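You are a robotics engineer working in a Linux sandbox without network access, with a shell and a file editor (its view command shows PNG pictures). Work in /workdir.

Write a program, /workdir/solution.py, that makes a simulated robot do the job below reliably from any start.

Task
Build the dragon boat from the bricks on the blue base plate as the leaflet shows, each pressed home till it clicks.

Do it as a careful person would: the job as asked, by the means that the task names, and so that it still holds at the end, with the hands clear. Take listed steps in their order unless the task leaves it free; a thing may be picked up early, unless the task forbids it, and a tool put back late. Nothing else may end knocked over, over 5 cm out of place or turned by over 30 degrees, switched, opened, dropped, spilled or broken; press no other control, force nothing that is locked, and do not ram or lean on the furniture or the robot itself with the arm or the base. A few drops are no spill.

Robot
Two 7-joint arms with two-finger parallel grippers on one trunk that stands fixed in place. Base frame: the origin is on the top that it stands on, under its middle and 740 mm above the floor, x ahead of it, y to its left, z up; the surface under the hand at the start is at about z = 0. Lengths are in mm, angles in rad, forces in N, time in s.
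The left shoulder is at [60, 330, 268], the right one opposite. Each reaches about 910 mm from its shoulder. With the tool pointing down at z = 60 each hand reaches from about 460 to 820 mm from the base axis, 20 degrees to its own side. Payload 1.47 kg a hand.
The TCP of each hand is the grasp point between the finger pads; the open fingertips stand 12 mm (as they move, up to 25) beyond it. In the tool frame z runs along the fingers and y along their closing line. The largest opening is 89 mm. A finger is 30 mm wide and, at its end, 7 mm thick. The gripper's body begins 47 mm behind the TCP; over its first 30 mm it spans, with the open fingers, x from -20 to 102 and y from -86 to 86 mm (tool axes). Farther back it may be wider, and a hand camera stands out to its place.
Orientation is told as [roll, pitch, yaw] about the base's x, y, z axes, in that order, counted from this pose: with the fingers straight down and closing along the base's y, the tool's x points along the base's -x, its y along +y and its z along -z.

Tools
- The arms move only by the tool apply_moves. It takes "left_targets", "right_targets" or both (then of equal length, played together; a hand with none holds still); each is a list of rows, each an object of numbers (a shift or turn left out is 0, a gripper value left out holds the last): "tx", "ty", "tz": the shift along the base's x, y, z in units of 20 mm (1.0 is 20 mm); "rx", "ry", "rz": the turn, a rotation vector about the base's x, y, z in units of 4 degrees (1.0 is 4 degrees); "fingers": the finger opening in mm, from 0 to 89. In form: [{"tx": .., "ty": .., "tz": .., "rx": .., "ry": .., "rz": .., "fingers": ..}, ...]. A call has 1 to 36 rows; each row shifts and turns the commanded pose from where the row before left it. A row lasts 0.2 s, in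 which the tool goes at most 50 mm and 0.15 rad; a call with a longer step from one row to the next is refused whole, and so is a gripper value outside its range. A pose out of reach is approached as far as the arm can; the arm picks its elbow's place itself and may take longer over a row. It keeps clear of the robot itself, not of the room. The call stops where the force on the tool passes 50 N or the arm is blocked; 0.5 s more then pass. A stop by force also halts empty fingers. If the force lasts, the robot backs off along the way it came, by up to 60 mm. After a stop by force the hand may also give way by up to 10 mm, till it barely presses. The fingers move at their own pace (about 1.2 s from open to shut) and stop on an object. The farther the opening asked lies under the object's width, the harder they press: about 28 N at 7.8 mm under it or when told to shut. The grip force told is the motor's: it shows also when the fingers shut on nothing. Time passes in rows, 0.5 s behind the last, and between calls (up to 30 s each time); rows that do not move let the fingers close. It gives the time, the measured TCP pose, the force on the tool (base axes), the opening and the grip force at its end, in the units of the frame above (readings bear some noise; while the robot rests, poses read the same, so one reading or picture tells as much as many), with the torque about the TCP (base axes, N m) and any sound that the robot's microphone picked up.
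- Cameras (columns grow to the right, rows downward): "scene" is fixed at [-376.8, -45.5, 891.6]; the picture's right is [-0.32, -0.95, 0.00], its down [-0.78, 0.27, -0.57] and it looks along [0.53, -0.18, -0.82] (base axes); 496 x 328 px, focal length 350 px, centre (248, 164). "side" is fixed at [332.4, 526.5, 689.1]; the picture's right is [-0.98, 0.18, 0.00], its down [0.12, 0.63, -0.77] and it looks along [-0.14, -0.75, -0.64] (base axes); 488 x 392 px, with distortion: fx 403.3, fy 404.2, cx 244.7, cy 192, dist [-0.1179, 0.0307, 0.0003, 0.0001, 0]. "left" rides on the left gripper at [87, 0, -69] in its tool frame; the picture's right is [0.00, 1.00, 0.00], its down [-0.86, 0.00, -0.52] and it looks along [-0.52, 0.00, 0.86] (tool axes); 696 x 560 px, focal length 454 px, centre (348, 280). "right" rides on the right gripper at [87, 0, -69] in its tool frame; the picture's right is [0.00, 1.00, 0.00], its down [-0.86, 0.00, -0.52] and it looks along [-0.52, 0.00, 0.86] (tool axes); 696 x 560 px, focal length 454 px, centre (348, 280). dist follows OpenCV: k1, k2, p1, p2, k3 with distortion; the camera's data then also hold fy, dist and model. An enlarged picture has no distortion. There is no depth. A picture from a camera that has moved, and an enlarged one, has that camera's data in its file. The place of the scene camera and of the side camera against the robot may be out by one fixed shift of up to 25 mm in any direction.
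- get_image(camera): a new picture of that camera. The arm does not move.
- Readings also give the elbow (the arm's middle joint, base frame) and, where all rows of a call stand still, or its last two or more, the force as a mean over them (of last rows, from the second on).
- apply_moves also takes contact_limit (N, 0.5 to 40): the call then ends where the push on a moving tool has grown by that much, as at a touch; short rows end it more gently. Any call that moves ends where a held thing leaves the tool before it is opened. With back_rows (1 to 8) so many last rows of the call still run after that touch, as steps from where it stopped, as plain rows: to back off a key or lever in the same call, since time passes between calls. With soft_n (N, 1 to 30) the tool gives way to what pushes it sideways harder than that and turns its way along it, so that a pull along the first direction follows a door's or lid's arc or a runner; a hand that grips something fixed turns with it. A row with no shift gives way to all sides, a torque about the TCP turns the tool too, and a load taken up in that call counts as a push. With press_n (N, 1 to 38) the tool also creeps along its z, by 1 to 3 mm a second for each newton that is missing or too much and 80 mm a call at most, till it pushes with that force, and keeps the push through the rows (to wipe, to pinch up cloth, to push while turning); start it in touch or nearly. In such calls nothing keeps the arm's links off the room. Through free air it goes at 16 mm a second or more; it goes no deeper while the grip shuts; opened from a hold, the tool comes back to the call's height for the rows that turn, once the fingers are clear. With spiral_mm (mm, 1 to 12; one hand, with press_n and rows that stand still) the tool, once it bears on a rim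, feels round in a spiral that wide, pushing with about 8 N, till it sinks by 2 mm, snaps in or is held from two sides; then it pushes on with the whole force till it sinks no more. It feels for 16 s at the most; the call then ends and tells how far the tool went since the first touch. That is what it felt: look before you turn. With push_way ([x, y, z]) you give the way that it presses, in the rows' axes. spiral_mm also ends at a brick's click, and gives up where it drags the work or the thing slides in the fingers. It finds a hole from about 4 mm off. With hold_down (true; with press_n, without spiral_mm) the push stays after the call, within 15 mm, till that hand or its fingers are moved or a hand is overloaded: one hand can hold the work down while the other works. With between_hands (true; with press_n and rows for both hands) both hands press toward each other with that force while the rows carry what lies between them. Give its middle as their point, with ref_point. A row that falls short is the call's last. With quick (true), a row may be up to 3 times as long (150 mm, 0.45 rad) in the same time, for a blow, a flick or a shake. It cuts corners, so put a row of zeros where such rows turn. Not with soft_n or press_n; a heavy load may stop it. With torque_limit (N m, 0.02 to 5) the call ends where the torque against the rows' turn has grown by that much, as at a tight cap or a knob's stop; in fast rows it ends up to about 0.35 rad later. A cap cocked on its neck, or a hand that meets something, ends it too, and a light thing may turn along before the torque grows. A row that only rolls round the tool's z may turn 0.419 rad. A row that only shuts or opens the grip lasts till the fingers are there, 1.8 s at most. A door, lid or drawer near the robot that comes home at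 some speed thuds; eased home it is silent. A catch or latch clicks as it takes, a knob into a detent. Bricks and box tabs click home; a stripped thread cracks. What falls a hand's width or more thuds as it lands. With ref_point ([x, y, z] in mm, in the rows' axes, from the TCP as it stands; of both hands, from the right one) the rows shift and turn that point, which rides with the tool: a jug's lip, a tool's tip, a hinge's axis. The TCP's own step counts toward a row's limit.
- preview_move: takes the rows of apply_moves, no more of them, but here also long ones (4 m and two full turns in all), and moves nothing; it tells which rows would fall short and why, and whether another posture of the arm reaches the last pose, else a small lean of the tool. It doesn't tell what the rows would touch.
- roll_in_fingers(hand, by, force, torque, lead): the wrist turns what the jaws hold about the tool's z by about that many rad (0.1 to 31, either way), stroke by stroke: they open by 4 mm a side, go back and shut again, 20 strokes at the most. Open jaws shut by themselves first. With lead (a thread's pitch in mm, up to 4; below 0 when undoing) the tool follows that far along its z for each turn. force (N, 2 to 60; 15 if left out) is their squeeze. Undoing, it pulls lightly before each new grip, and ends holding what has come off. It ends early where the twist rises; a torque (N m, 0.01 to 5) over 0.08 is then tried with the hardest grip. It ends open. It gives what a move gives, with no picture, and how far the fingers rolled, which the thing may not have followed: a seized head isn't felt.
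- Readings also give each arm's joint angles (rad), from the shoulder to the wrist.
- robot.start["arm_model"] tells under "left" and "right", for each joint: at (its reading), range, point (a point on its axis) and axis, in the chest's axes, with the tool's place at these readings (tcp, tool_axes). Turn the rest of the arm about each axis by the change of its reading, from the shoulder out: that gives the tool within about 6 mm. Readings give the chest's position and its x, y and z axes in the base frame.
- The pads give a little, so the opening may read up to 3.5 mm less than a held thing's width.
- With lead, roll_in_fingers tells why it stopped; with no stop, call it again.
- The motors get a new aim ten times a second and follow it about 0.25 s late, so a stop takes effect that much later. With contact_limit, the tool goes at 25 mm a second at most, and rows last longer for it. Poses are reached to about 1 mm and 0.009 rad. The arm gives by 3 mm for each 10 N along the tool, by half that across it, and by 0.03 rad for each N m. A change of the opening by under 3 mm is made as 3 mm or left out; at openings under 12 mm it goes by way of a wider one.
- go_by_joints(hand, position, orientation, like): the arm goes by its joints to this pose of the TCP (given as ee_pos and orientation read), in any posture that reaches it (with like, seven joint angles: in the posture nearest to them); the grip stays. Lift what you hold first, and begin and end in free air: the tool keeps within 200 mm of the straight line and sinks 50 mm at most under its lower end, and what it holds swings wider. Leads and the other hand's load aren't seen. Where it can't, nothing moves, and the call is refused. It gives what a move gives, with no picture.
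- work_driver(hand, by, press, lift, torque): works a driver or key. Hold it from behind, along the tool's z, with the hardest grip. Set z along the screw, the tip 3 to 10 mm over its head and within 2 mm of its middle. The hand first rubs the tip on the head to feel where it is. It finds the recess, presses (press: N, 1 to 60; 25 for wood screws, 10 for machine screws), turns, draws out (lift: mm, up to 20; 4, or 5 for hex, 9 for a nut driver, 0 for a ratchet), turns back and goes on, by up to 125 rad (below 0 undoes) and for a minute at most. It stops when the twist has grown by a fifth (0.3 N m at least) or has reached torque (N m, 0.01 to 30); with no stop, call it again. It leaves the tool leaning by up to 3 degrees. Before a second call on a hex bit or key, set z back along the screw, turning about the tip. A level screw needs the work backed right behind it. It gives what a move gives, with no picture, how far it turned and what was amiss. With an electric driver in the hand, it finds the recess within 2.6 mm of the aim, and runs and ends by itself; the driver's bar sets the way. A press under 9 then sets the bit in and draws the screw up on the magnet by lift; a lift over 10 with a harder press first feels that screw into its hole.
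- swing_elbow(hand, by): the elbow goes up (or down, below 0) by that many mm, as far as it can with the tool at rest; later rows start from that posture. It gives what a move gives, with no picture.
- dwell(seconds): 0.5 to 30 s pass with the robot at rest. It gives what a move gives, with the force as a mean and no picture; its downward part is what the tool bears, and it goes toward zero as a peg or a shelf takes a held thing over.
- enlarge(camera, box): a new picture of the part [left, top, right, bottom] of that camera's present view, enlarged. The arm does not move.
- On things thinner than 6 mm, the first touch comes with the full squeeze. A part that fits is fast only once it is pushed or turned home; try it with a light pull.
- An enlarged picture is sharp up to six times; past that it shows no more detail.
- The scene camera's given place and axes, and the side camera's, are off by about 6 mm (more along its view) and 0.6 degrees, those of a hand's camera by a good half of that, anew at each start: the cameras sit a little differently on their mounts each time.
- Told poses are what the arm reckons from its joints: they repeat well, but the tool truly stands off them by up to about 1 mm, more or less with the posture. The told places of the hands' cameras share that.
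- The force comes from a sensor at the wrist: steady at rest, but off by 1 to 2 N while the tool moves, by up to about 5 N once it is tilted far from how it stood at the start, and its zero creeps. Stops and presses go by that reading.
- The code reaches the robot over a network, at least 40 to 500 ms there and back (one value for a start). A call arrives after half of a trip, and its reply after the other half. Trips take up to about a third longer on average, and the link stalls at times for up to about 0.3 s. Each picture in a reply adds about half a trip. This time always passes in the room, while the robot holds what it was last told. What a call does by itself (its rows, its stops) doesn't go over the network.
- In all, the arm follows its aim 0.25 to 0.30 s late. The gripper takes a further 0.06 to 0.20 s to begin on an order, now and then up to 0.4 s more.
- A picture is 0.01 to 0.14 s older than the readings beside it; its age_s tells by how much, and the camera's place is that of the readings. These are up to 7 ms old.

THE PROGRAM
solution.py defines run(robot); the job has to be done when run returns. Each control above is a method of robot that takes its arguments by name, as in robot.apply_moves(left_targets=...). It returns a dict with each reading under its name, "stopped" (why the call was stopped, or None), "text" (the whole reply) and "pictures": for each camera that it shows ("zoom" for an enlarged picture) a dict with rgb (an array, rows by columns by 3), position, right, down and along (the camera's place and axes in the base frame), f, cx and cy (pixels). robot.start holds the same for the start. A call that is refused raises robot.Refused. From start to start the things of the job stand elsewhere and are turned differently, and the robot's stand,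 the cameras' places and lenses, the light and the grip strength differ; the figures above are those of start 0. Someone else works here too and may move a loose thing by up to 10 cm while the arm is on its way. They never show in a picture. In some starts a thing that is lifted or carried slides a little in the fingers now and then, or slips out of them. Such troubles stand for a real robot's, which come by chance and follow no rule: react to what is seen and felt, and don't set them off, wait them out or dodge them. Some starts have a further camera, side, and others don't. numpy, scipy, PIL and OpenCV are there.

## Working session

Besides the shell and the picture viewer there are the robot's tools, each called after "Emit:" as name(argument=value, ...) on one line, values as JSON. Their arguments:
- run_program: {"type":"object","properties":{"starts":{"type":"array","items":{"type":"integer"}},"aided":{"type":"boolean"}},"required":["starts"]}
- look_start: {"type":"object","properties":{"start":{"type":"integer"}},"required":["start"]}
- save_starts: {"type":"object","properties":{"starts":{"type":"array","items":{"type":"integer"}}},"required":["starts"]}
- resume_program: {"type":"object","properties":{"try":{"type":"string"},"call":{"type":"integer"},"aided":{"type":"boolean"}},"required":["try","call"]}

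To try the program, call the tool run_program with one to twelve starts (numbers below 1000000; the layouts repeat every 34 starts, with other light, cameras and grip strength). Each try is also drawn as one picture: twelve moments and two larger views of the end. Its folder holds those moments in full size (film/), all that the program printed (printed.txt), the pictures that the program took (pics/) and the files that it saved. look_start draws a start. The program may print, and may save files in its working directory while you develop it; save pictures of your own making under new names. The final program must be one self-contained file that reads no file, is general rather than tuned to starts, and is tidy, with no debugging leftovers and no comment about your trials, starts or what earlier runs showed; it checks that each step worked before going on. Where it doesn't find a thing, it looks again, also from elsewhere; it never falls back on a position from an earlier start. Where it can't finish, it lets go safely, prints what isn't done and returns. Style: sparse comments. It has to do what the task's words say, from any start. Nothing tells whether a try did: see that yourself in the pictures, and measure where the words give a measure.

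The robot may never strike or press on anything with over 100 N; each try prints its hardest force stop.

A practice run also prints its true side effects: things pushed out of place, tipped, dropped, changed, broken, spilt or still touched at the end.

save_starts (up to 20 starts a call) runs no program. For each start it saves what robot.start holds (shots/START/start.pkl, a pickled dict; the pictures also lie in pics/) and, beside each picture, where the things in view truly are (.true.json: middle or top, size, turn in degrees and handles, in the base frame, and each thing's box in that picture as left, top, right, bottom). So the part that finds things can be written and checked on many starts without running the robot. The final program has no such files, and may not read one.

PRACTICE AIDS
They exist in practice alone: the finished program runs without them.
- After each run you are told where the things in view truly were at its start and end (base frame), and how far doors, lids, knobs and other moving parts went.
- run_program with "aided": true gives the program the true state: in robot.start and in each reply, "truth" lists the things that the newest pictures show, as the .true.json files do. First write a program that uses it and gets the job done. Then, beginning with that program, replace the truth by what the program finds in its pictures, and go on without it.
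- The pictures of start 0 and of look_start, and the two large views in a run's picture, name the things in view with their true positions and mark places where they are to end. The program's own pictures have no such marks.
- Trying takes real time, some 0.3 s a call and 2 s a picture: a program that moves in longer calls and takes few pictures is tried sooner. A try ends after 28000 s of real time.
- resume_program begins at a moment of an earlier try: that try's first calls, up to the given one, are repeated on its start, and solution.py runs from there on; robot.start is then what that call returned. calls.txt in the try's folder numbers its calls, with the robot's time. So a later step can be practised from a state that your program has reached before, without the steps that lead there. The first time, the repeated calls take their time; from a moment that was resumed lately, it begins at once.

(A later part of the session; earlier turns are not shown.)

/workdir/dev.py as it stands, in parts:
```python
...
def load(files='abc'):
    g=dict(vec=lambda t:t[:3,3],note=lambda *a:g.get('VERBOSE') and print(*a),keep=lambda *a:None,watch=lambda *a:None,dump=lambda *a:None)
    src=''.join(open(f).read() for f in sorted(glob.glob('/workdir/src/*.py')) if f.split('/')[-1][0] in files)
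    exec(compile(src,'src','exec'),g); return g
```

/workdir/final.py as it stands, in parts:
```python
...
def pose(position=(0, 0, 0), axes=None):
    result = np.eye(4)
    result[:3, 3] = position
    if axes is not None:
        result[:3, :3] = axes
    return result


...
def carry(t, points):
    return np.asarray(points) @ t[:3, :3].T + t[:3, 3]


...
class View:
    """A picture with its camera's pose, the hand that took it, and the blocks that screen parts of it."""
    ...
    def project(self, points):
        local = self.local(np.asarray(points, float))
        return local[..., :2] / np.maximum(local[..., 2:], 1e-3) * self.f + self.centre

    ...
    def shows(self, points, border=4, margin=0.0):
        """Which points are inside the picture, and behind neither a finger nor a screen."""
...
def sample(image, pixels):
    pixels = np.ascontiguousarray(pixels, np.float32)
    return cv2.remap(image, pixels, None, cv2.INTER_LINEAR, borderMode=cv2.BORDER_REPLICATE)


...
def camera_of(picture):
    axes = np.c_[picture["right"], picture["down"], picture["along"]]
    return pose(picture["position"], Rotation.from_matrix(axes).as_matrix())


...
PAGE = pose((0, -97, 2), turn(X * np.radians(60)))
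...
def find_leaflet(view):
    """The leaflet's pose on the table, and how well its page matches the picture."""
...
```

Emit:
run_program(starts=[198,199,200,201,202,203,218,222,223,224,204,205])

```text
start 198: the program ran to its end; ended at 995 s after 768 calls; force stops 0; side effects: none; picture: runs/047_start198/film.png
truly, at the start (base frame, mm): blue base plate middle [388.0, -187.0, 5.0], turned 40.0 degrees; red two-by-four brick middle [209.0, -126.0, 12.0], turned 105.0 degrees; red two-by-four brick middle [113.0, 72.0, 12.0], turned 170.0 degrees; red two-by-three brick middle [257.0, -433.0, 12.0], turned -108.0 degrees; red two-by-three brick middle [285.0, 11.0, 12.0], turned 22.0 degrees; yellow round brick middle [482.0, -533.0, 12.0], turned 32.0 degrees; brown one-by-six brick middle [620.0, -475.0, 12.0], turned 127.0 degrees; brown one-by-six brick middle [91.0, -76.0, 12.0], turned -178.0 degrees; green two-by-two sloped brick middle [497.0, -319.0, 12.0], turned 4.0 degrees; green two-by-two brick middle [225.0, -377.0, 12.0], turned -76.0 degrees; green two-by-three brick middle [405.0, -377.0, 12.0], turned -34.0 degrees; orange two-by-two sloped brick middle [308.0, -141.0, 12.0], turned 48.0 degrees; white round brick middle [346.0, -62.0, 12.0], turned 11.0 degrees; white round brick middle [145.0, 161.0, 12.0], turned -15.0 degrees; leaflet middle [512.0, 13.0, 133.0], turned -44.0 degrees
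truly, at the end (base frame, mm): blue base plate middle [383.0, -186.0, 5.0], turned 39.0 degrees; red two-by-four brick middle [358.0, -206.0, 18.0], turned 39.0 degrees; red two-by-four brick middle [408.0, -166.0, 18.0], turned -141.0 degrees; red two-by-three brick middle [426.0, -151.0, 37.0], turned -141.0 degrees; red two-by-three brick middle [327.0, -232.0, 37.0], turned -141.0 degrees; yellow round brick middle [383.0, -186.0, 37.0], turned -141.0 degrees; brown one-by-six brick middle [352.0, -211.0, 37.0], turned -51.0 degrees; brown one-by-six brick middle [401.0, -171.0, 37.0], turned -51.0 degrees; green two-by-two sloped brick middle [320.0, -237.0, 56.0], turned 39.0 degrees; green two-by-two brick middle [433.0, -146.0, 57.0], turned -141.0 degrees; green two-by-three brick middle [439.0, -141.0, 76.0], turned 39.0 degrees; orange two-by-two sloped brick middle [420.0, -156.0, 95.0], turned -141.0 degrees; white round brick middle [444.0, -147.0, 95.0], turned -14.0 degrees; white round brick middle [434.0, -135.0, 95.0], turned -7.0 degrees
The dragon boat is built: all bricks have clicked home.

start 199: the program ran to its end; ended at 1199 s after 890 calls; force stops 0; side effects: none; picture: runs/047_start199/film.png
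truly, at the start (base frame, mm): blue base plate middle [238.0, 37.0, 5.0], turned 0.0 degrees; red two-by-four brick middle [245.0, 342.0, 12.0], turned 61.0 degrees; red two-by-four brick middle [327.0, 202.0, 12.0], turned 12.0 degrees; red two-by-three brick middle [333.0, -130.0, 12.0], turned -81.0 degrees; red two-by-three brick middle [281.0, 414.0, 12.0], turned -180.0 degrees; yellow round brick middle [213.0, -256.0, 12.0], turned -94.0 degrees; brown one-by-six brick middle [196.0, -387.0, 12.0], turned 104.0 degrees; brown one-by-six brick middle [197.0, 517.0, 12.0], turned -82.0 degrees; green two-by-two sloped brick middle [261.0, -62.0, 12.0], turned 117.0 degrees; green two-by-two brick middle [440.0, -221.0, 12.0], turned -80.0 degrees; green two-by-three brick middle [290.0, -287.0, 12.0], turned 157.0 degrees; orange two-by-two sloped brick middle [198.0, -70.0, 12.0], turned -52.0 degrees; white round brick middle [106.0, 58.0, 12.0], turned 149.0 degrees; white round brick middle [272.0, 465.0, 12.0], turned 71.0 degrees; leaflet middle [543.0, 71.0, 133.0], turned -84.0 degrees
truly, at the end (base frame, mm): blue base plate middle [232.0, 37.0, 5.0], turned 0.0 degrees; red two-by-four brick middle [200.0, 37.0, 18.0], turned 0.0 degrees; red two-by-four brick middle [264.0, 37.0, 18.0], turned 0.0 degrees; red two-by-three brick middle [304.0, 36.0, 37.0], turned 180.0 degrees; red two-by-three brick middle [176.0, 37.0, 37.0], turned 180.0 degrees; yellow round brick middle [232.0, 37.0, 37.0], turned -90.0 degrees; brown one-by-six brick middle [208.0, 37.0, 37.0], turned 90.0 degrees; brown one-by-six brick middle [272.0, 37.0, 37.0], turned 90.0 degrees; green two-by-two sloped brick middle [312.0, 36.0, 56.0], turned 179.0 degrees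; green two-by-two brick middle [168.0, 37.0, 57.0], turned 180.0 degrees; green two-by-three brick middle [160.0, 37.0, 76.0], turned 180.0 degrees; orange two-by-two sloped brick middle [184.0, 37.0, 95.0], turned 0.0 degrees; white round brick middle [160.0, 29.0, 95.0], turned 163.0 degrees; white round brick middle [160.0, 45.0, 95.0], turned -114.0 degrees
After 2 bricks: the brick slipped out of the fingers.
After 8 bricks: the fingers did not get the brick.
After 12 bricks: the brick slipped out of the fingers.
The dragon boat is built: all bricks have clicked home.

start 200: the program ran to its end; ended at 986 s after 777 calls; force stops 0; side effects: none; picture: runs/047_start200/film.png
truly, at the start (base frame, mm): blue base plate middle [423.0, 188.0, 5.0], turned 127.0 degrees; red two-by-four brick middle [818.0, 373.0, 12.0], turned -160.0 degrees; red two-by-four brick middle [517.0, 403.0, 12.0], turned -40.0 degrees; red two-by-three brick middle [328.0, 30.0, 12.0], turned -102.0 degrees; red two-by-three brick middle [321.0, 349.0, 12.0], turned -16.0 degrees; yellow round brick middle [236.0, -42.0, 12.0], turned -110.0 degrees; brown one-by-six brick middle [35.0, 153.0, 12.0], turned 61.0 degrees; brown one-by-six brick middle [283.0, 90.0, 12.0], turned 17.0 degrees; green two-by-two sloped brick middle [105.0, -13.0, 12.0], turned 144.0 degrees; green two-by-two brick middle [154.0, -72.0, 12.0], turned -162.0 degrees; green two-by-three brick middle [-39.0, -96.0, 12.0], turned -95.0 degrees; orange two-by-two sloped brick middle [192.0, 180.0, 12.0], turned 95.0 degrees; white round brick middle [593.0, 392.0, 12.0], turned -101.0 degrees; white round brick middle [548.0, 230.0, 12.0], turned 0.0 degrees; leaflet middle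 [638.0, 82.0, 133.0], turned -132.0 degrees
truly, at the end (base frame, mm): blue base plate middle [416.0, 188.0, 5.0], turned 128.0 degrees; red two-by-four brick middle [436.0, 162.0, 18.0], turned 128.0 degrees; red two-by-four brick middle [397.0, 213.0, 18.0], turned -52.0 degrees; red two-by-three brick middle [372.0, 244.0, 37.0], turned -52.0 degrees; red two-by-three brick middle [451.0, 144.0, 37.0], turned 128.0 degrees; yellow round brick middle [417.0, 188.0, 37.0], turned 38.0 degrees; brown one-by-six brick middle [431.0, 169.0, 37.0], turned 38.0 degrees; brown one-by-six brick middle [392.0, 219.0, 37.0], turned 38.0 degrees; green two-by-two sloped brick middle [367.0, 250.0, 57.0], turned -52.0 degrees; green two-by-two brick middle [456.0, 137.0, 57.0], turned 128.0 degrees; green two-by-three brick middle [461.0, 131.0, 76.0], turned 128.0 degrees; orange two-by-two sloped brick middle [446.0, 150.0, 95.0], turned 128.0 degrees; white round brick middle [455.0, 126.0, 95.0], turned 36.0 degrees; white round brick middle [467.0, 136.0, 95.0], turned 146.0 degrees
The dragon boat is built: all bricks have clicked home.

start 201: the program ran to its end; ended at 975 s after 742 calls; force stops 0; side effects: none; picture: runs/047_start201/film.png
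truly, at the start (base frame, mm): blue base plate middle [324.0, -184.0, 5.0], turned -43.0 degrees; red two-by-four brick middle [219.0, -254.0, 12.0], turned -110.0 degrees; red two-by-four brick middle [208.0, 0.0, 12.0], turned -105.0 degrees; red two-by-three brick middle [582.0, -556.0, 12.0], turned 102.0 degrees; red two-by-three brick middle [464.0, -182.0, 12.0], turned 93.0 degrees; yellow round brick middle [269.0, -334.0, 12.0], turned -77.0 degrees; brown one-by-six brick middle [490.0, -341.0, 12.0], turned -3.0 degrees; brown one-by-six brick middle [38.0, -171.0, 12.0], turned -14.0 degrees; green two-by-two sloped brick middle [676.0, -414.0, 12.0], turned 179.0 degrees; green two-by-two brick middle [407.0, -475.0, 12.0], turned 139.0 degrees; green two-by-three brick middle [499.0, -454.0, 12.0], turned 22.0 degrees; orange two-by-two sloped brick middle [453.0, -264.0, 12.0], turned 103.0 degrees; white round brick middle [332.0, -83.0, 12.0], turned -72.0 degrees; white round brick middle [127.0, -221.0, 12.0], turned 89.0 degrees; leaflet middle [514.0, -5.0, 133.0], turned -48.0 degrees
truly, at the end (base frame, mm): blue base plate middle [318.0, -187.0, 5.0], turned -44.0 degrees; red two-by-four brick middle [295.0, -165.0, 18.0], turned 136.0 degrees; red two-by-four brick middle [341.0, -210.0, 18.0], turned 136.0 degrees; red two-by-three brick middle [370.0, -237.0, 37.0], turned 136.0 degrees; red two-by-three brick middle [277.0, -148.0, 37.0], turned -44.0 degrees; yellow round brick middle [318.0, -187.0, 37.0], turned -44.0 degrees; brown one-by-six brick middle [347.0, -215.0, 37.0], turned -134.0 degrees; brown one-by-six brick middle [300.0, -171.0, 37.0], turned -134.0 degrees; green two-by-two sloped brick middle [376.0,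 -243.0, 56.0], turned 136.0 degrees; green two-by-two brick middle [272.0, -143.0, 57.0], turned 46.0 degrees; green two-by-three brick middle [266.0, -137.0, 76.0], turned -44.0 degrees; orange two-by-two sloped brick middle [283.0, -154.0, 95.0], turned -44.0 degrees; white round brick middle [271.0, -132.0, 95.0], turned 57.0 degrees; white round brick middle [260.0, -143.0, 95.0], turned -94.0 degrees
The dragon boat is built: all bricks have clicked home.

start 202: the program ran to its end; ended at 1018 s after 753 calls; force stops 0; side effects: none; picture: runs/047_start202/film.png
truly, at the start (base frame, mm): blue base plate middle [307.0, 289.0, 5.0], turned -122.0 degrees; red two-by-four brick middle [449.0, 248.0, 12.0], turned -55.0 degrees; red two-by-four brick middle [633.0, 484.0, 12.0], turned -19.0 degrees; red two-by-three brick middle [256.0, 71.0, 12.0], turned -57.0 degrees; red two-by-three brick middle [415.0, 436.0, 12.0], turned 32.0 degrees; yellow round brick middle [418.0, 143.0, 12.0], turned 0.0 degrees; brown one-by-six brick middle [83.0, 74.0, 12.0], turned -20.0 degrees; brown one-by-six brick middle [608.0, 244.0, 12.0], turned -133.0 degrees; green two-by-two sloped brick middle [130.0, 127.0, 12.0], turned 151.0 degrees; green two-by-two brick middle [215.0, 157.0, 12.0], turned -52.0 degrees; green two-by-three brick middle [197.0, -26.0, 12.0], turned -160.0 degrees; orange two-by-two sloped brick middle [351.0, 22.0, 12.0], turned -81.0 degrees; white round brick middle [466.0, 118.0, 12.0], turned -143.0 degrees; white round brick middle [555.0, 293.0, 12.0], turned -53.0 degrees; leaflet middle [584.0, 0.0, 133.0], turned -137.0 degrees
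truly, at the end (base frame, mm): blue base plate middle [304.0, 289.0, 5.0], turned -122.0 degrees; red two-by-four brick middle [321.0, 316.0, 18.0], turned 58.0 degrees; red two-by-four brick middle [288.0, 261.0, 18.0], turned 58.0 degrees; red two-by-three brick middle [275.0, 241.0, 37.0], turned 58.0 degrees; red two-by-three brick middle [342.0, 350.0, 37.0], turned -122.0 degrees; yellow round brick middle [304.0, 289.0, 37.0], turned 58.0 degrees; brown one-by-six brick middle [292.0, 268.0, 37.0], turned -32.0 degrees; brown one-by-six brick middle [325.0, 323.0, 37.0], turned 148.0 degrees; green two-by-two sloped brick middle [346.0, 357.0, 57.0], turned -122.0 degrees; green two-by-two brick middle [271.0, 234.0, 57.0], turned 59.0 degrees; green two-by-three brick middle [267.0, 227.0, 76.0], turned -121.0 degrees; orange two-by-two sloped brick middle [279.0, 248.0, 95.0], turned 59.0 degrees; white round brick middle [260.0, 231.0, 95.0], turned -113.0 degrees; white round brick middle [274.0, 223.0, 95.0], turned -52.0 degrees
The dragon boat is built: all bricks have clicked home.

start 203: the program ran to its end; ended at 945 s after 763 calls; force stops 0; side effects: none; picture: runs/047_start203/film.png
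truly, at the start (base frame, mm): blue base plate middle [270.0, 18.0, 5.0], turned 85.0 degrees; red two-by-four brick middle [173.0, 287.0, 12.0], turned 34.0 degrees; red two-by-four brick middle [248.0, 538.0, 12.0], turned 158.0 degrees; red two-by-three brick middle [357.0, -253.0, 12.0], turned 31.0 degrees; red two-by-three brick middle [159.0, 81.0, 12.0], turned 152.0 degrees; yellow round brick middle [21.0, -155.0, 12.0], turned -170.0 degrees; brown one-by-six brick middle [429.0, -154.0, 12.0], turned -80.0 degrees; brown one-by-six brick middle [439.0, 508.0, 12.0], turned 51.0 degrees; green two-by-two sloped brick middle [323.0, -144.0, 12.0], turned -95.0 degrees; green two-by-two brick middle [242.0, -180.0, 12.0], turned -54.0 degrees; green two-by-three brick middle [280.0, -276.0, 12.0], turned -104.0 degrees; orange two-by-two sloped brick middle [275.0, -390.0, 12.0], turned -157.0 degrees; white round brick middle [205.0, 223.0, 12.0], turned -38.0 degrees; white round brick middle [244.0, 433.0, 12.0], turned 142.0 degrees; leaflet middle [501.0, 204.0, 133.0], turned -83.0 degrees
truly, at the end (base frame, mm): blue base plate middle [263.0, 21.0, 5.0], turned 84.0 degrees; red two-by-four brick middle [266.0, 53.0, 18.0], turned -96.0 degrees; red two-by-four brick middle [260.0, -11.0, 18.0], turned -96.0 degrees; red two-by-three brick middle [256.0, -51.0, 37.0], turned 84.0 degrees; red two-by-three brick middle [269.0, 77.0, 37.0], turned 85.0 degrees; yellow round brick middle [263.0, 21.0, 37.0], turned -5.0 degrees; brown one-by-six brick middle [259.0, -19.0, 37.0], turned 174.0 degrees; brown one-by-six brick middle [266.0, 45.0, 37.0], turned -5.0 degrees; green two-by-two sloped brick middle [256.0, -59.0, 57.0], turned 85.0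 degrees; green two-by-two brick middle [269.0, 85.0, 57.0], turned 84.0 degrees; green two-by-three brick middle [270.0, 93.0, 76.0], turned 85.0 degrees; orange two-by-two sloped brick middle [268.0, 69.0, 95.0], turned -95.0 degrees; white round brick middle [262.0, 93.0, 95.0], turned 107.0 degrees; white round brick middle [278.0, 92.0, 95.0], turned -161.0 degrees
The dragon boat is built: all bricks have clicked home.

start 218: the program ran to its end; ended at 1079 s after 870 calls; force stops 0; side effects: none; picture: runs/047_start218/film.png
truly, at the start (base frame, mm): blue base plate middle [259.0, 80.0, 5.0], turned 2.0 degrees; red two-by-four brick middle [268.0, 463.0, 12.0], turned -91.0 degrees; red two-by-four brick middle [418.0, 433.0, 12.0], turned -150.0 degrees; red two-by-three brick middle [29.0, 94.0, 12.0], turned 166.0 degrees; red two-by-three brick middle [98.0, 200.0, 12.0], turned 124.0 degrees; yellow round brick middle [463.0, -213.0, 12.0], turned -108.0 degrees; brown one-by-six brick middle [156.0, -198.0, 12.0], turned -63.0 degrees; brown one-by-six brick middle [364.0, 539.0, 12.0], turned 0.0 degrees; green two-by-two sloped brick middle [202.0, -40.0, 12.0], turned 154.0 degrees; green two-by-two brick middle [285.0, -190.0, 12.0], turned 163.0 degrees; green two-by-three brick middle [243.0, -257.0, 12.0], turned 14.0 degrees; orange two-by-two sloped brick middle [401.0, 285.0, 12.0], turned 77.0 degrees; white round brick middle [288.0, 294.0, 12.0], turned 87.0 degrees; white round brick middle [245.0, 251.0, 12.0], turned 143.0 degrees; leaflet middle [546.0, 57.0, 133.0], turned -89.0 degrees
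truly, at the end (base frame, mm): blue base plate middle [253.0, 83.0, 5.0], turned 3.0 degrees; red two-by-four brick middle [285.0, 84.0, 18.0], turned -177.0 degrees; red two-by-four brick middle [221.0, 81.0, 18.0], turned 3.0 degrees; red two-by-three brick middle [309.0, 85.0, 37.0], turned 3.0 degrees; red two-by-three brick middle [181.0, 79.0, 37.0], turned -177.0 degrees; yellow round brick middle [253.0, 83.0, 37.0], turned -177.0 degrees; brown one-by-six brick middle [277.0, 84.0, 37.0], turned 93.0 degrees; brown one-by-six brick middle [213.0, 81.0, 37.0], turned -87.0 degrees; green two-by-two sloped brick middle [173.0, 79.0, 57.0], turned 3.0 degrees; green two-by-two brick middle [317.0, 86.0, 57.0], turned 93.0 degrees; green two-by-three brick middle [325.0, 86.0, 76.0], turned -177.0 degrees; orange two-by-two sloped brick middle [301.0, 85.0, 95.0], turned -177.0 degrees; white round brick middle [325.0, 78.0, 95.0], turned 145.0 degrees; white round brick middle [325.0, 94.0, 95.0], turned -131.0 degrees
After 0 bricks: the fingers did not get the brick.
After 3 bricks: the robot refused a move: it found no way there; nothing moved.
After 3 bricks: the brick can't be set in as it is held.
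After 10 bricks: the orange slope brick is not in its place.
The dragon boat is built: all bricks have clicked home.

start 222: the program ran to its end; ended at 1390 s after 936 calls; force stops 0; side effects: none; picture: runs/047_start222/film.png
truly, at the start (base frame, mm): blue base plate middle [356.0, -101.0, 5.0], turned 129.0 degrees; red two-by-four brick middle [255.0, -177.0, 12.0], turned 144.0 degrees; red two-by-four brick middle [288.0, 32.0, 12.0], turned -118.0 degrees; red two-by-three brick middle [461.0, -450.0, 12.0], turned -127.0 degrees; red two-by-three brick middle [300.0, -305.0, 12.0], turned -36.0 degrees; yellow round brick middle [481.0, -559.0, 12.0], turned 30.0 degrees; brown one-by-six brick middle [495.0, -331.0, 12.0], turned -80.0 degrees; brown one-by-six brick middle [3.0, -152.0, 12.0], turned -101.0 degrees; green two-by-two sloped brick middle [598.0, -308.0, 12.0], turned 146.0 degrees; green two-by-two brick middle [535.0, -509.0, 12.0], turned -53.0 degrees; green two-by-three brick middle [376.0, -267.0, 12.0], turned -180.0 degrees; orange two-by-two sloped brick middle [184.0, -215.0, 12.0], turned -109.0 degrees; white round brick middle [106.0, -65.0, 12.0], turned -3.0 degrees; white round brick middle [192.0, -75.0, 12.0], turned 166.0 degrees; leaflet middle [519.0, 24.0, 133.0], turned -45.0 degrees
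truly, at the end (base frame, mm): blue base plate middle [348.0, -105.0, 5.0], turned 129.0 degrees; red two-by-four brick middle [328.0, -80.0, 18.0], turned 129.0 degrees; red two-by-four brick middle [368.0, -130.0, 18.0], turned -51.0 degrees; red two-by-three brick middle [394.0, -162.0, 37.0], turned -51.0 degrees; red two-by-three brick middle [313.0, -62.0, 37.0], turned -51.0 degrees; yellow round brick middle [348.0, -105.0, 37.0], turned 129.0 degrees; brown one-by-six brick middle [373.0, -136.0, 37.0], turned -141.0 degrees; brown one-by-six brick middle [333.0, -87.0, 37.0], turned 39.0 degrees; green two-by-two sloped brick middle [399.0, -168.0, 56.0], turned 129.0 degrees; green two-by-two brick middle [308.0, -55.0, 57.0], turned 129.0 degrees; green two-by-three brick middle [303.0, -49.0, 76.0], turned -51.0 degrees; orange two-by-two sloped brick middle [318.0, -68.0, 95.0], turned -51.0 degrees; white round brick middle [297.0, -54.0, 95.0], turned 11.0 degrees; white round brick middle [310.0, -44.0, 95.0], turned 177.0 degrees
After 12 bricks: the brick slipped out of the fingers.
The dragon boat is built: all bricks have clicked home.

start 223: the program ran to its end; ended at 1160 s after 793 calls; force stops 0; side effects: none; picture: runs/047_start223/film.png
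truly, at the start (base frame, mm): blue base plate middle [443.0, 137.0, 5.0], turned -111.0 degrees; red two-by-four brick middle [719.0, 511.0, 12.0], turned 126.0 degrees; red two-by-four brick middle [731.0, 375.0, 12.0], turned -155.0 degrees; red two-by-three brick middle [281.0, 11.0, 12.0], turned 119.0 degrees; red two-by-three brick middle [266.0, 360.0, 12.0], turned -165.0 degrees; yellow round brick middle [98.0, -135.0, 12.0], turned -150.0 degrees; brown one-by-six brick middle [236.0, 97.0, 12.0], turned 140.0 degrees; brown one-by-six brick middle [514.0, 330.0, 12.0], turned 98.0 degrees; green two-by-two sloped brick middle [168.0, 294.0, 12.0], turned 24.0 degrees; green two-by-two brick middle [191.0, 69.0, 12.0], turned 43.0 degrees; green two-by-three brick middle [189.0, -43.0, 12.0], turned -18.0 degrees; orange two-by-two sloped brick middle [47.0, 131.0, 12.0], turned 158.0 degrees; white round brick middle [430.0, 367.0, 12.0], turned 162.0 degrees; white round brick middle [641.0, 312.0, 12.0], turned 48.0 degrees; leaflet middle [596.0, -4.0, 133.0], turned -135.0 degrees
truly, at the end (base frame, mm): blue base plate middle [437.0, 138.0, 5.0], turned -111.0 degrees; red two-by-four brick middle [449.0, 168.0, 18.0], turned -111.0 degrees; red two-by-four brick middle [426.0, 108.0, 18.0], turned -111.0 degrees; red two-by-three brick middle [463.0, 205.0, 37.0], turned 69.0 degrees; red two-by-three brick middle [417.0, 85.0, 37.0], turned -111.0 degrees; yellow round brick middle [437.0, 138.0, 37.0], turned -21.0 degrees; brown one-by-six brick middle [429.0, 115.0, 37.0], turned -21.0 degrees; brown one-by-six brick middle [452.0, 175.0, 37.0], turned -21.0 degrees; green two-by-two sloped brick middle [466.0, 212.0, 57.0], turned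 -111.0 degrees; green two-by-two brick middle [414.0, 78.0, 57.0], turned 69.0 degrees; green two-by-three brick middle [412.0, 70.0, 76.0], turned 69.0 degrees; orange two-by-two sloped brick middle [420.0, 93.0, 95.0], turned 69.0 degrees; white round brick middle [419.0, 68.0, 95.0], turned 51.0 degrees; white round brick middle [404.0, 73.0, 95.0], turned 142.0 degrees
After 0 bricks: the fingers did not get the brick.
The dragon boat is built: all bricks have clicked home.

start 224: the program ran to its end; ended at 1094 s after 783 calls; force stops 0; side effects: none; picture: runs/047_start224/film.png
truly, at the start (base frame, mm): blue base plate middle [286.0, -172.0, 5.0], turned 46.0 degrees; red two-by-four brick middle [169.0, 58.0, 12.0], turned -51.0 degrees; red two-by-four brick middle [-29.0, -116.0, 12.0], turned 168.0 degrees; red two-by-three brick middle [626.0, -533.0, 12.0], turned -110.0 degrees; red two-by-three brick middle [105.0, -131.0, 12.0], turned 137.0 degrees; yellow round brick middle [425.0, -452.0, 12.0], turned 9.0 degrees; brown one-by-six brick middle [447.0, -301.0, 12.0], turned 90.0 degrees; brown one-by-six brick middle [103.0, 169.0, 12.0], turned -110.0 degrees; green two-by-two sloped brick middle [300.0, -429.0, 12.0], turned 40.0 degrees; green two-by-two brick middle [549.0, -345.0, 12.0], turned -70.0 degrees; green two-by-three brick middle [489.0, -574.0, 12.0], turned -95.0 degrees; orange two-by-two sloped brick middle [438.0, -156.0, 12.0], turned -8.0 degrees; white round brick middle [212.0, -300.0, 12.0], turned -112.0 degrees; white round brick middle [221.0, -87.0, 12.0], turned -91.0 degrees; leaflet middle [571.0, -29.0, 133.0], turned -45.0 degrees
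truly, at the end (base frame, mm): blue base plate middle [280.0, -164.0, 5.0], turned 45.0 degrees; red two-by-four brick middle [257.0, -186.0, 18.0], turned 45.0 degrees; red two-by-four brick middle [302.0, -141.0, 18.0], turned -135.0 degrees; red two-by-three brick middle [229.0, -214.0, 37.0], turned -135.0 degrees; red two-by-three brick middle [319.0, -124.0, 37.0], turned 45.0 degrees; yellow round brick middle [280.0, -164.0, 37.0], turned 135.0 degrees; brown one-by-six brick middle [251.0, -192.0, 37.0], turned -45.0 degrees; brown one-by-six brick middle [297.0, -147.0, 37.0], turned 135.0 degrees; green two-by-two sloped brick middle [223.0, -220.0, 57.0], turned 45.0 degrees; green two-by-two brick middle [325.0, -118.0, 57.0], turned -45.0 degrees; green two-by-three brick middle [331.0, -113.0, 76.0], turned 45.0 degrees; orange two-by-two sloped brick middle [314.0, -130.0, 95.0], turned -135.0 degrees; white round brick middle [325.0, -107.0, 95.0], turned 117.0 degrees; white round brick middle [336.0, -119.0, 95.0], turned -167.0 degrees
After 9 bricks: the fingers did not get the brick.
The dragon boat is built: all bricks have clicked home.

start 204: the program ran to its end; ended at 1336 s after 842 calls; force stops 0; side effects: none; picture: runs/047_start204/film.png
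truly, at the start (base frame, mm): blue base plate middle [191.0, -188.0, 5.0], turned -140.0 degrees; red two-by-four brick middle [182.0, 132.0, 12.0], turned -43.0 degrees; red two-by-four brick middle [-23.0, -139.0, 12.0], turned -8.0 degrees; red two-by-three brick middle [359.0, -477.0, 12.0], turned 87.0 degrees; red two-by-three brick middle [89.0, -116.0, 12.0], turned -87.0 degrees; yellow round brick middle [323.0, -36.0, 12.0], turned -100.0 degrees; brown one-by-six brick middle [445.0, -173.0, 12.0], turned 40.0 degrees; brown one-by-six brick middle [-78.0, 83.0, 12.0], turned 128.0 degrees; green two-by-two sloped brick middle [463.0, -324.0, 12.0], turned 103.0 degrees; green two-by-two brick middle [355.0, -208.0, 12.0], turned 53.0 degrees; green two-by-three brick middle [305.0, -339.0, 12.0], turned 27.0 degrees; orange two-by-two sloped brick middle [416.0, -388.0, 12.0], turned -55.0 degrees; white round brick middle [148.0, -43.0, 12.0], turned -70.0 degrees; white round brick middle [38.0, 74.0, 12.0], turned -65.0 degrees; leaflet middle [448.0, 83.0, 133.0], turned -47.0 degrees
truly, at the end (base frame, mm): blue base plate middle [202.0, -176.0, 5.0], turned -159.0 degrees; red two-by-four brick middle [232.0, -165.0, 18.0], turned 21.0 degrees; red two-by-four brick middle [172.0, -188.0, 18.0], turned -159.0 degrees; red two-by-three brick middle [269.0, -150.0, 37.0], turned 21.0 degrees; red two-by-three brick middle [150.0, -197.0, 37.0], turned 21.0 degrees; yellow round brick middle [202.0, -176.0, 37.0], turned 21.0 degrees; brown one-by-six brick middle [239.0, -162.0, 37.0], turned 111.0 degrees; brown one-by-six brick middle [180.0, -185.0, 37.0], turned -69.0 degrees; green two-by-two sloped brick middle [276.0, -147.0, 57.0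], turned -158.0 degrees; green two-by-two brick middle [142.0, -200.0, 57.0], turned 111.0 degrees; green two-by-three brick middle [135.0, -203.0, 76.0], turned 21.0 degrees; orange two-by-two sloped brick middle [157.0, -194.0, 95.0], turned 22.0 degrees; white round brick middle [132.0, -195.0, 95.0], turned -71.0 degrees; white round brick middle [138.0, -210.0, 95.0], turned 128.0 degrees
After 4 bricks: the brick slipped out of the fingers.
After 4 bricks: the brick is not as it was seen before.
After 4 bricks: the brick is not as it was seen before.
After 5 bricks: the fingers did not get the brick.
After 12 bricks: the hand did not get there.
The dragon boat is built: all bricks have clicked home.

start 205: the program ran to its end; ended at 1371 s after 1123 calls; force stops 0; side effects: none; picture: runs/047_start205/film.png
truly, at the start (base frame, mm): blue base plate middle [303.0, 55.0, 5.0], turned -90.0 degrees; red two-by-four brick middle [282.0, 280.0, 12.0], turned 103.0 degrees; red two-by-four brick middle [335.0, 424.0, 12.0], turned 73.0 degrees; red two-by-three brick middle [297.0, -148.0, 12.0], turned 86.0 degrees; red two-by-three brick middle [336.0, 529.0, 12.0], turned -140.0 degrees; yellow round brick middle [329.0, 190.0, 12.0], turned 140.0 degrees; brown one-by-six brick middle [206.0, 106.0, 12.0], turned -118.0 degrees; brown one-by-six brick middle [162.0, 202.0, 12.0], turned 1.0 degrees; green two-by-two sloped brick middle [110.0, -127.0, 12.0], turned 155.0 degrees; green two-by-two brick middle [483.0, -159.0, 12.0], turned -93.0 degrees; green two-by-three brick middle [190.0, -19.0, 12.0], turned 118.0 degrees; orange two-by-two sloped brick middle [208.0, -190.0, 12.0], turned 33.0 degrees; white round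 brick middle [277.0, 500.0, 12.0], turned -123.0 degrees; white round brick middle [355.0, 341.0, 12.0], turned 36.0 degrees; leaflet middle [571.0, 144.0, 133.0], turned -89.0 degrees
truly, at the end (base frame, mm): blue base plate middle [293.0, 57.0, 5.0], turned -89.0 degrees; red two-by-four brick middle [294.0, 25.0, 18.0], turned 91.0 degrees; red two-by-four brick middle [293.0, 89.0, 18.0], turned 91.0 degrees; red two-by-three brick middle [292.0, 129.0, 37.0], turned -89.0 degrees; red two-by-three brick middle [294.0, 1.0, 37.0], turned -89.0 degrees; yellow round brick middle [293.0, 57.0, 37.0], turned -179.0 degrees; brown one-by-six brick middle [293.0, 97.0, 37.0], turned 1.0 degrees; brown one-by-six brick middle [294.0, 33.0, 37.0], turned 1.0 degrees; green two-by-two sloped brick middle [292.0, 137.0, 56.0], turned -89.0 degrees; green two-by-two brick middle [294.0, -7.0, 56.0], turned -89.0 degrees; green two-by-three brick middle [294.0, -15.0, 76.0], turned -89.0 degrees; orange two-by-two sloped brick middle [294.0, 9.0, 95.0], turned 91.0 degrees; white round brick middle [303.0, -15.0, 95.0], turned 105.0 degrees; white round brick middle [286.0, -15.0, 95.0], turned -17.0 degrees
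The dragon boat is built: all bricks have clicked home.
```

View /workdir/runs/047_start218/film.png

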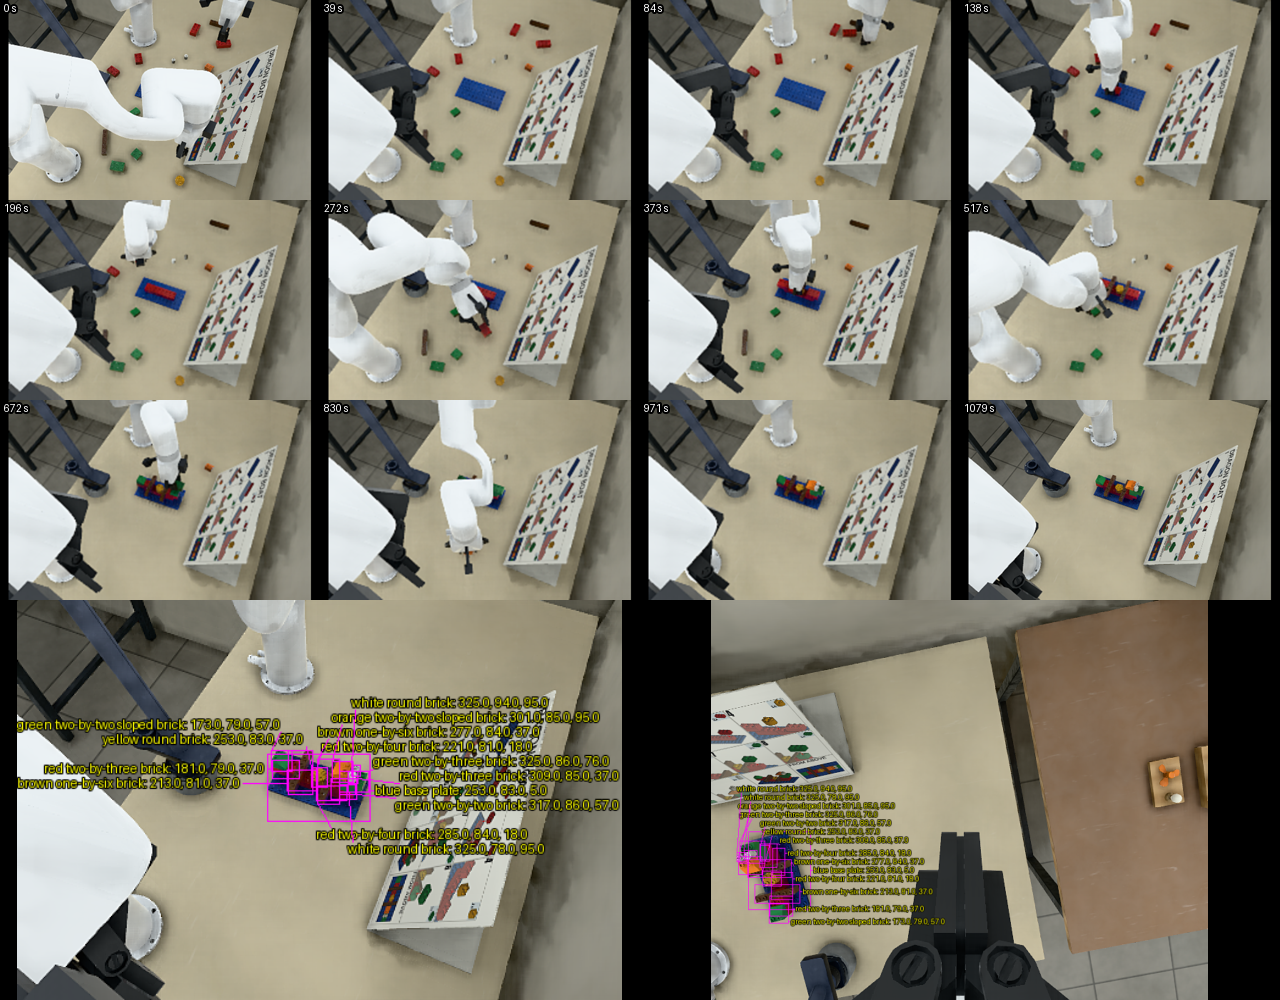

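```bash
cd /workdir && cp solution.py sol_047.py && cp -r src src_047 && ls runs/047_start218 runs/047_start218/film && head -c 1200 runs/047_start218/calls.txt
```

```text
runs/047_start218:
calls.txt
film
film.png
pics
printed.txt
solution.py

runs/047_start218/film:
00_0s.png
01_39s.png
02_84s.png
03_138s.png
04_196s.png
05_272s.png
06_373s.png
07_517s.png
08_672s.png
09_830s.png
10_971s.png
11_1079s.png
1 1.4 s apply_moves
2 2.8 s apply_moves
3 5.5 s apply_moves
4 8.3 s apply_moves
5 12.3 s go_by_joints
6 14.6 s go_by_joints
7 16.9 s go_by_joints
8 18.5 s apply_moves
9 18.6 s get_image
10 20.4 s apply_moves
11 20.5 s get_image
12 22.8 s apply_moves
13 22.8 s get_image
14 24.7 s apply_moves
15 24.8 s get_image
16 25.2 s get_image
17 26.8 s get_image
18 31.0 s go_by_joints
19 31.1 s get_image
20 31.3 s enlarge
21 32.0 s enlarge
22 33.3 s enlarge
23 34.4 s enlarge
24 35.1 s enlarge
25 35.4 s enlarge
26 35.7 s enlarge
27 36.0 s enlarge
28 38.5 s enlarge
29 41.0 s enlarge
30 42.8 s enlarge
31 44.6 s enlarge
32 46.3 s enlarge
33 48.2 s enlarge
34 49.8 s enlarge
35 50.8 s enlarge
36 54.1 s go_by_joints
37 55.4 s go_by_joints
38 55.5 s get_image
39 55.8 s enlarge
40 56.4 s enlarge
41 57.6 s enlarge
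42 60.3 s enlarge
43 71.3 s go_by_joints
44 73.8 s go_by_joints
45 75.6 s go_by_joints
46 77.2 s apply_moves
47 77.3 s enlarge
48 80.2 s apply_moves
49 82.1 s apply_moves
50 83.7 s apply_moves
51 85.3 s apply_moves
52 87.2 s apply_moves
53 89.9 s go_by_joints
54 92.5 s go_by_joints
55 92.6 s get_image
56 92.8 s enlarge
57 93.3 s enlarge
58 96.9 s go_by_joints
59 98.7 s go_by_joints
60 99.8 s ap
```

```bash
cd /workdir && cat > chk47.py <<'EOF'
import numpy as np
# plate x,y,yaw | 13 bricks x,y,z in reported order | green slope yaw, orange yaw
D = {
198: (383,-186,39, 358,-206,18, 408,-166,18, 426,-151,37, 327,-232,37, 383,-186,37, 352,-211,37, 401,-171,37, 320,-237,56, 433,-146,57, 439,-141,76, 420,-156,95, 444,-147,95, 434,-135,95, 39,-141),
199: (232,37,0, 200,37,18, 264,37,18, 304,36,37, 176,37,37, 232,37,37, 208,37,37, 272,37,37, 312,36,56, 168,37,57, 160,37,76, 184,37,95, 160,29,95, 160,45,95, 179,0),
200: (416,188,128, 436,162,18, 397,213,18, 372,244,37, 451,144,37, 417,188,37, 431,169,37, 392,219,37, 367,250,57, 456,137,57, 461,131,76, 446,150,95, 455,126,95, 467,136,95, -52,128),
201: (318,-187,-44, 295,-165,18, 341,-210,18, 370,-237,37, 277,-148,37, 318,-187,37, 347,-215,37, 300,-171,37, 376,-243,56, 272,-143,57, 266,-137,76, 283,-154,95, 271,-132,95, 260,-143,95, 136,-44),
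202: (304,289,-122, 321,316,18, 288,261,18, 275,241,37, 342,350,37, 304,289,37, 292,268,37, 325,323,37, 346,357,57, 271,234,57, 267,227,76, 279,248,95, 260,231,95, 274,223,95, -122,59),
203: (263,21,84, 266,53,18, 260,-11,18, 256,-51,37, 269,77,37, 263,21,37, 259,-19,37, 266,45,37, 256,-59,57, 269,85,57, 270,93,76, 268,69,95, 262,93,95, 278,92,95, 85,-95),
218: (253,83,3, 285,84,18, 221,81,18, 309,85,37, 181,79,37, 253,83,37, 277,84,37, 213,81,37, 173,79,57, 317,86,57, 325,86,76, 301,85,95, 325,78,95, 325,94,95, 3,-177),
222: (348,-105,129, 328,-80,18, 368,-130,18, 394,-162,37, 313,-62,37, 348,-105,37, 373,-136,37, 333,-87,37, 399,-168,56, 308,-55,57, 303,-49,76, 318,-68,95, 297,-54,95, 310,-44,95, 129,-51),
223: (437,138,-111, 449,168,18, 426,108,18, 463,205,37, 417,85,37, 437,138,37, 429,115,37, 452,175,37, 466,212,57, 414,78,57, 412,70,76, 420,93,95, 419,68,95, 404,73,95, -111,69),
224: (280,-164,45, 257,-186,18, 302,-141,18, 229,-214,37, 319,-124,37, 280,-164,37, 251,-192,37, 297,-147,37, 223,-220,57, 325,-118,57, 331,-113,76, 314,-130,95, 325,-107,95, 336,-119,95, 45,-135),
204: (202,-176,-159, 232,-165,18, 172,-188,18, 269,-150,37, 150,-197,37, 202,-176,37, 239,-162,37, 180,-185,37, 276,-147,57, 142,-200,57, 135,-203,76, 157,-194,95, 132,-195,95, 138,-210,95, -158,22),
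205: (293,57,-89, 294,25,18, 293,89,18, 292,129,37, 294,1,37, 293,57,37, 293,97,37, 294,33,37, 292,137,56, 294,-7,56, 294,-15,76, 294,9,95, 303,-15,95, 286,-15,95, -89,91),
}
want = np.array([(-32,0,18.1),(32,0,18.1),(-72,0,37.3),(56,0,37.3),(0,0,37.3),(-40,0,37.3),(24,0,37.3),(-80,0,56.5),(64,0,56.5),(72,0,75.7),(48,0,94.9),(72,-8,94.9),(72,8,94.9)])
kind = [0,0,1,1,2,3,3,4,5,6,7,8,8]
for s, d in D.items():
    b = np.array(d[3:42], float).reshape(13, 3); b[:, :2] -= d[:2]
    out = []
    for yaw in (d[2], d[2] + 180):
        a = np.radians(yaw); R = np.array([[np.cos(a), -np.sin(a), 0], [np.sin(a), np.cos(a), 0], [0, 0, 1]])
        l = b @ R
        e = np.array([min((l[j] - want[i] for j in range(13) if kind[j] == kind[i]), key=np.linalg.norm) for i in range(13)])
        out.append((np.abs(e[:, :2]).max(), np.abs(e[:, 2]).max(), (d[42] - yaw + 90) % 360 - 90, (d[43] - yaw + 90) % 360 - 90))
    print(s, "xy %.1f z %.1f slopes %d %d" % min(out))
EOF
python chk47.py; ls runs/047_start218/pics | tail -12; ls *.png | head -40
```

```text
198 xy 1.1 z 0.5 slopes 0 180
199 xy 1.0 z 0.5 slopes -1 180
200 xy 1.0 z 0.5 slopes 0 180
201 xy 1.1 z 0.5 slopes 0 180
202 xy 1.5 z 0.5 slopes 0 181
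203 xy 1.4 z 0.5 slopes 1 181
218 xy 0.9 z 0.5 slopes 0 180
222 xy 1.2 z 0.5 slopes 0 180
223 xy 1.0 z 0.5 slopes 0 180
224 xy 0.7 z 0.5 slopes 0 180
204 xy 1.2 z 0.5 slopes 1 181
205 xy 0.7 z 0.5 slopes 0 180
825_zoom.json
825_zoom.png
830_zoom.json
830_zoom.png
847_right.json
847_right.png
868_right.json
868_right.png
887_right.json
887_right.png
908_right.json
908_right.png
o.png
```

```bash
cd /workdir && cat > t47.py <<'EOF'
import glob, json, re, os, numpy as np, cv2
from final import *
by = {}
for d in sorted(glob.glob("runs/*_start*")):
    if os.path.isdir(d + "/pics") and len(os.listdir(d + "/pics")) > 30 and int(d[5:8]) >= 25:
        by.setdefault(int(d.split("start")[1]) % 34, []).append(d)
print(sorted(by))
u, v = np.meshgrid(np.arange(-210, 210, 0.7), np.arange(300, 0, -0.7))
pts = np.c_[u.ravel(), v.ravel(), 0 * u.ravel()]
pages = {}
for lay, ds in sorted(by.items()):
    best = (0, None)
    for d in ds[::-1][:2]:
        fs = sorted(glob.glob(d + "/pics/*_left.png") + glob.glob(d + "/pics/*_right.png"))
        for f in [f for f in fs if int(os.path.basename(f)[:3]) > 10][:7]:
            j = json.load(open(f[:-4] + ".json")); j["rgb"] = cv2.imread(f)[..., ::-1].copy()
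            cam = camera_of(j)
            if cam[2, 3] < 450: continue
            view = View(j, cam, pose((0, 0, 5000)), 89)
            at, m = find_leaflet(view)
            w = carry(at @ PAGE, pts[::97])
            q = m * view.shows(w).mean() ** 2 * np.sqrt(cv2.contourArea(cv2.convexHull(view.project(w).astype(np.float32)))) if m > 0.75 else 0
            if q > best[0]:
                best = (q, sample(view.rgb, view.project(carry(at @ PAGE, pts)).reshape(*u.shape, 2)), m, f)
    if best[0]:
        pages[lay] = best[1]; print(lay, round(best[0]), round(best[2], 2), best[3], flush=True)
np.savez("pages.npz", **{str(k): p for k, p in pages.items()})
EOF
time python t47.py
```

```text
[0, 1, 2, 3, 4, 5, 6, 7, 8, 9, 10, 11, 12, 13, 14, 15, 16, 17, 18, 19, 20, 21, 22, 23, 24, 26, 27, 28, 29, 30, 31, 32, 33]
0 155 0.92 runs/042_start102/pics/027_right.png
1 169 0.91 runs/047_start205/pics/015_left.png
2 143 0.94 runs/044_start172/pics/016_right.png
3 193 0.9 runs/026_start3/pics/020_right.png
4 113 0.9 runs/043_start140/pics/012_left.png
5 157 0.9 runs/044_start175/pics/014_left.png
6 205 0.92 runs/038_start6/pics/023_left.png
7 185 0.92 runs/040_start7/pics/023_right.png
8 123 0.9 runs/043_start144/pics/020_right.png
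9 120 0.88 runs/044_start179/pics/014_left.png
10 175 0.89 runs/044_start180/pics/011_left.png
11 202 0.92 runs/043_start147/pics/012_left.png
12 97 0.88 runs/044_start182/pics/018_left.png
13 101 0.91 runs/044_start183/pics/014_left.png
14 118 0.89 runs/045_start184/pics/012_left.png
15 134 0.85 runs/045_start185/pics/015_right.png
16 114 0.84 runs/042_start118/pics/023_right.png
17 90 0.88 runs/045_start187/pics/016_right.png
18 126 0.94 runs/045_start188/pics/021_right.png
19 131 0.94 runs/046_start189/pics/013_left.png
20 165 0.94 runs/045_start190/pics/024_right.png
21 118 0.93 runs/045_start191/pics/021_right.png
22 135 0.93 runs/045_start192/pics/019_left.png
23 116 0.89 runs/045_start193/pics/016_right.png
24 118 0.88 runs/045_start194/pics/012_left.png
26 96 0.88 runs/045_start196/pics/016_right.png
27 184 0.91 runs/045_start197/pics/011_left.png
28 138 0.94 runs/047_start198/pics/020_right.png
29 120 0.87 runs/047_start199/pics/020_left.png
30 171 0.94 runs/047_start200/pics/019_left.png
31 147 0.94 runs/047_start201/pics/016_right.png
32 130 0.94 runs/047_start202/pics/012_left.png
33 161 0.87 runs/047_start203/pics/012_left.png
real	8m22.759s
user	7m53.901s
sys	0m32.417s
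```

```bash
cd /workdir && python - <<'EOF'
import numpy as np, cv2
P = np.load("pages.npz"); keys = sorted(P.files, key=int)
tiles = []
for k in keys:
    t = cv2.resize(P[k], (330, 236), interpolation=cv2.INTER_AREA)
    cv2.putText(t, k, (290, 20), 0, 0.6, (255, 0, 255), 2); tiles.append(t)
tiles += [0 * tiles[0]] * (36 - len(tiles))
m = np.vstack([np.hstack(tiles[i:i + 6]) for i in range(0, 36, 6)])
cv2.imwrite("pages_all.png", m[..., ::-1])
cv2.imwrite("page_ref.png", cv2.resize(np.hstack([P["6"], P["30"]]), None, fx=1.5, fy=1.5, interpolation=cv2.INTER_CUBIC)[..., ::-1])
EOF
```

```text
(no output)
```

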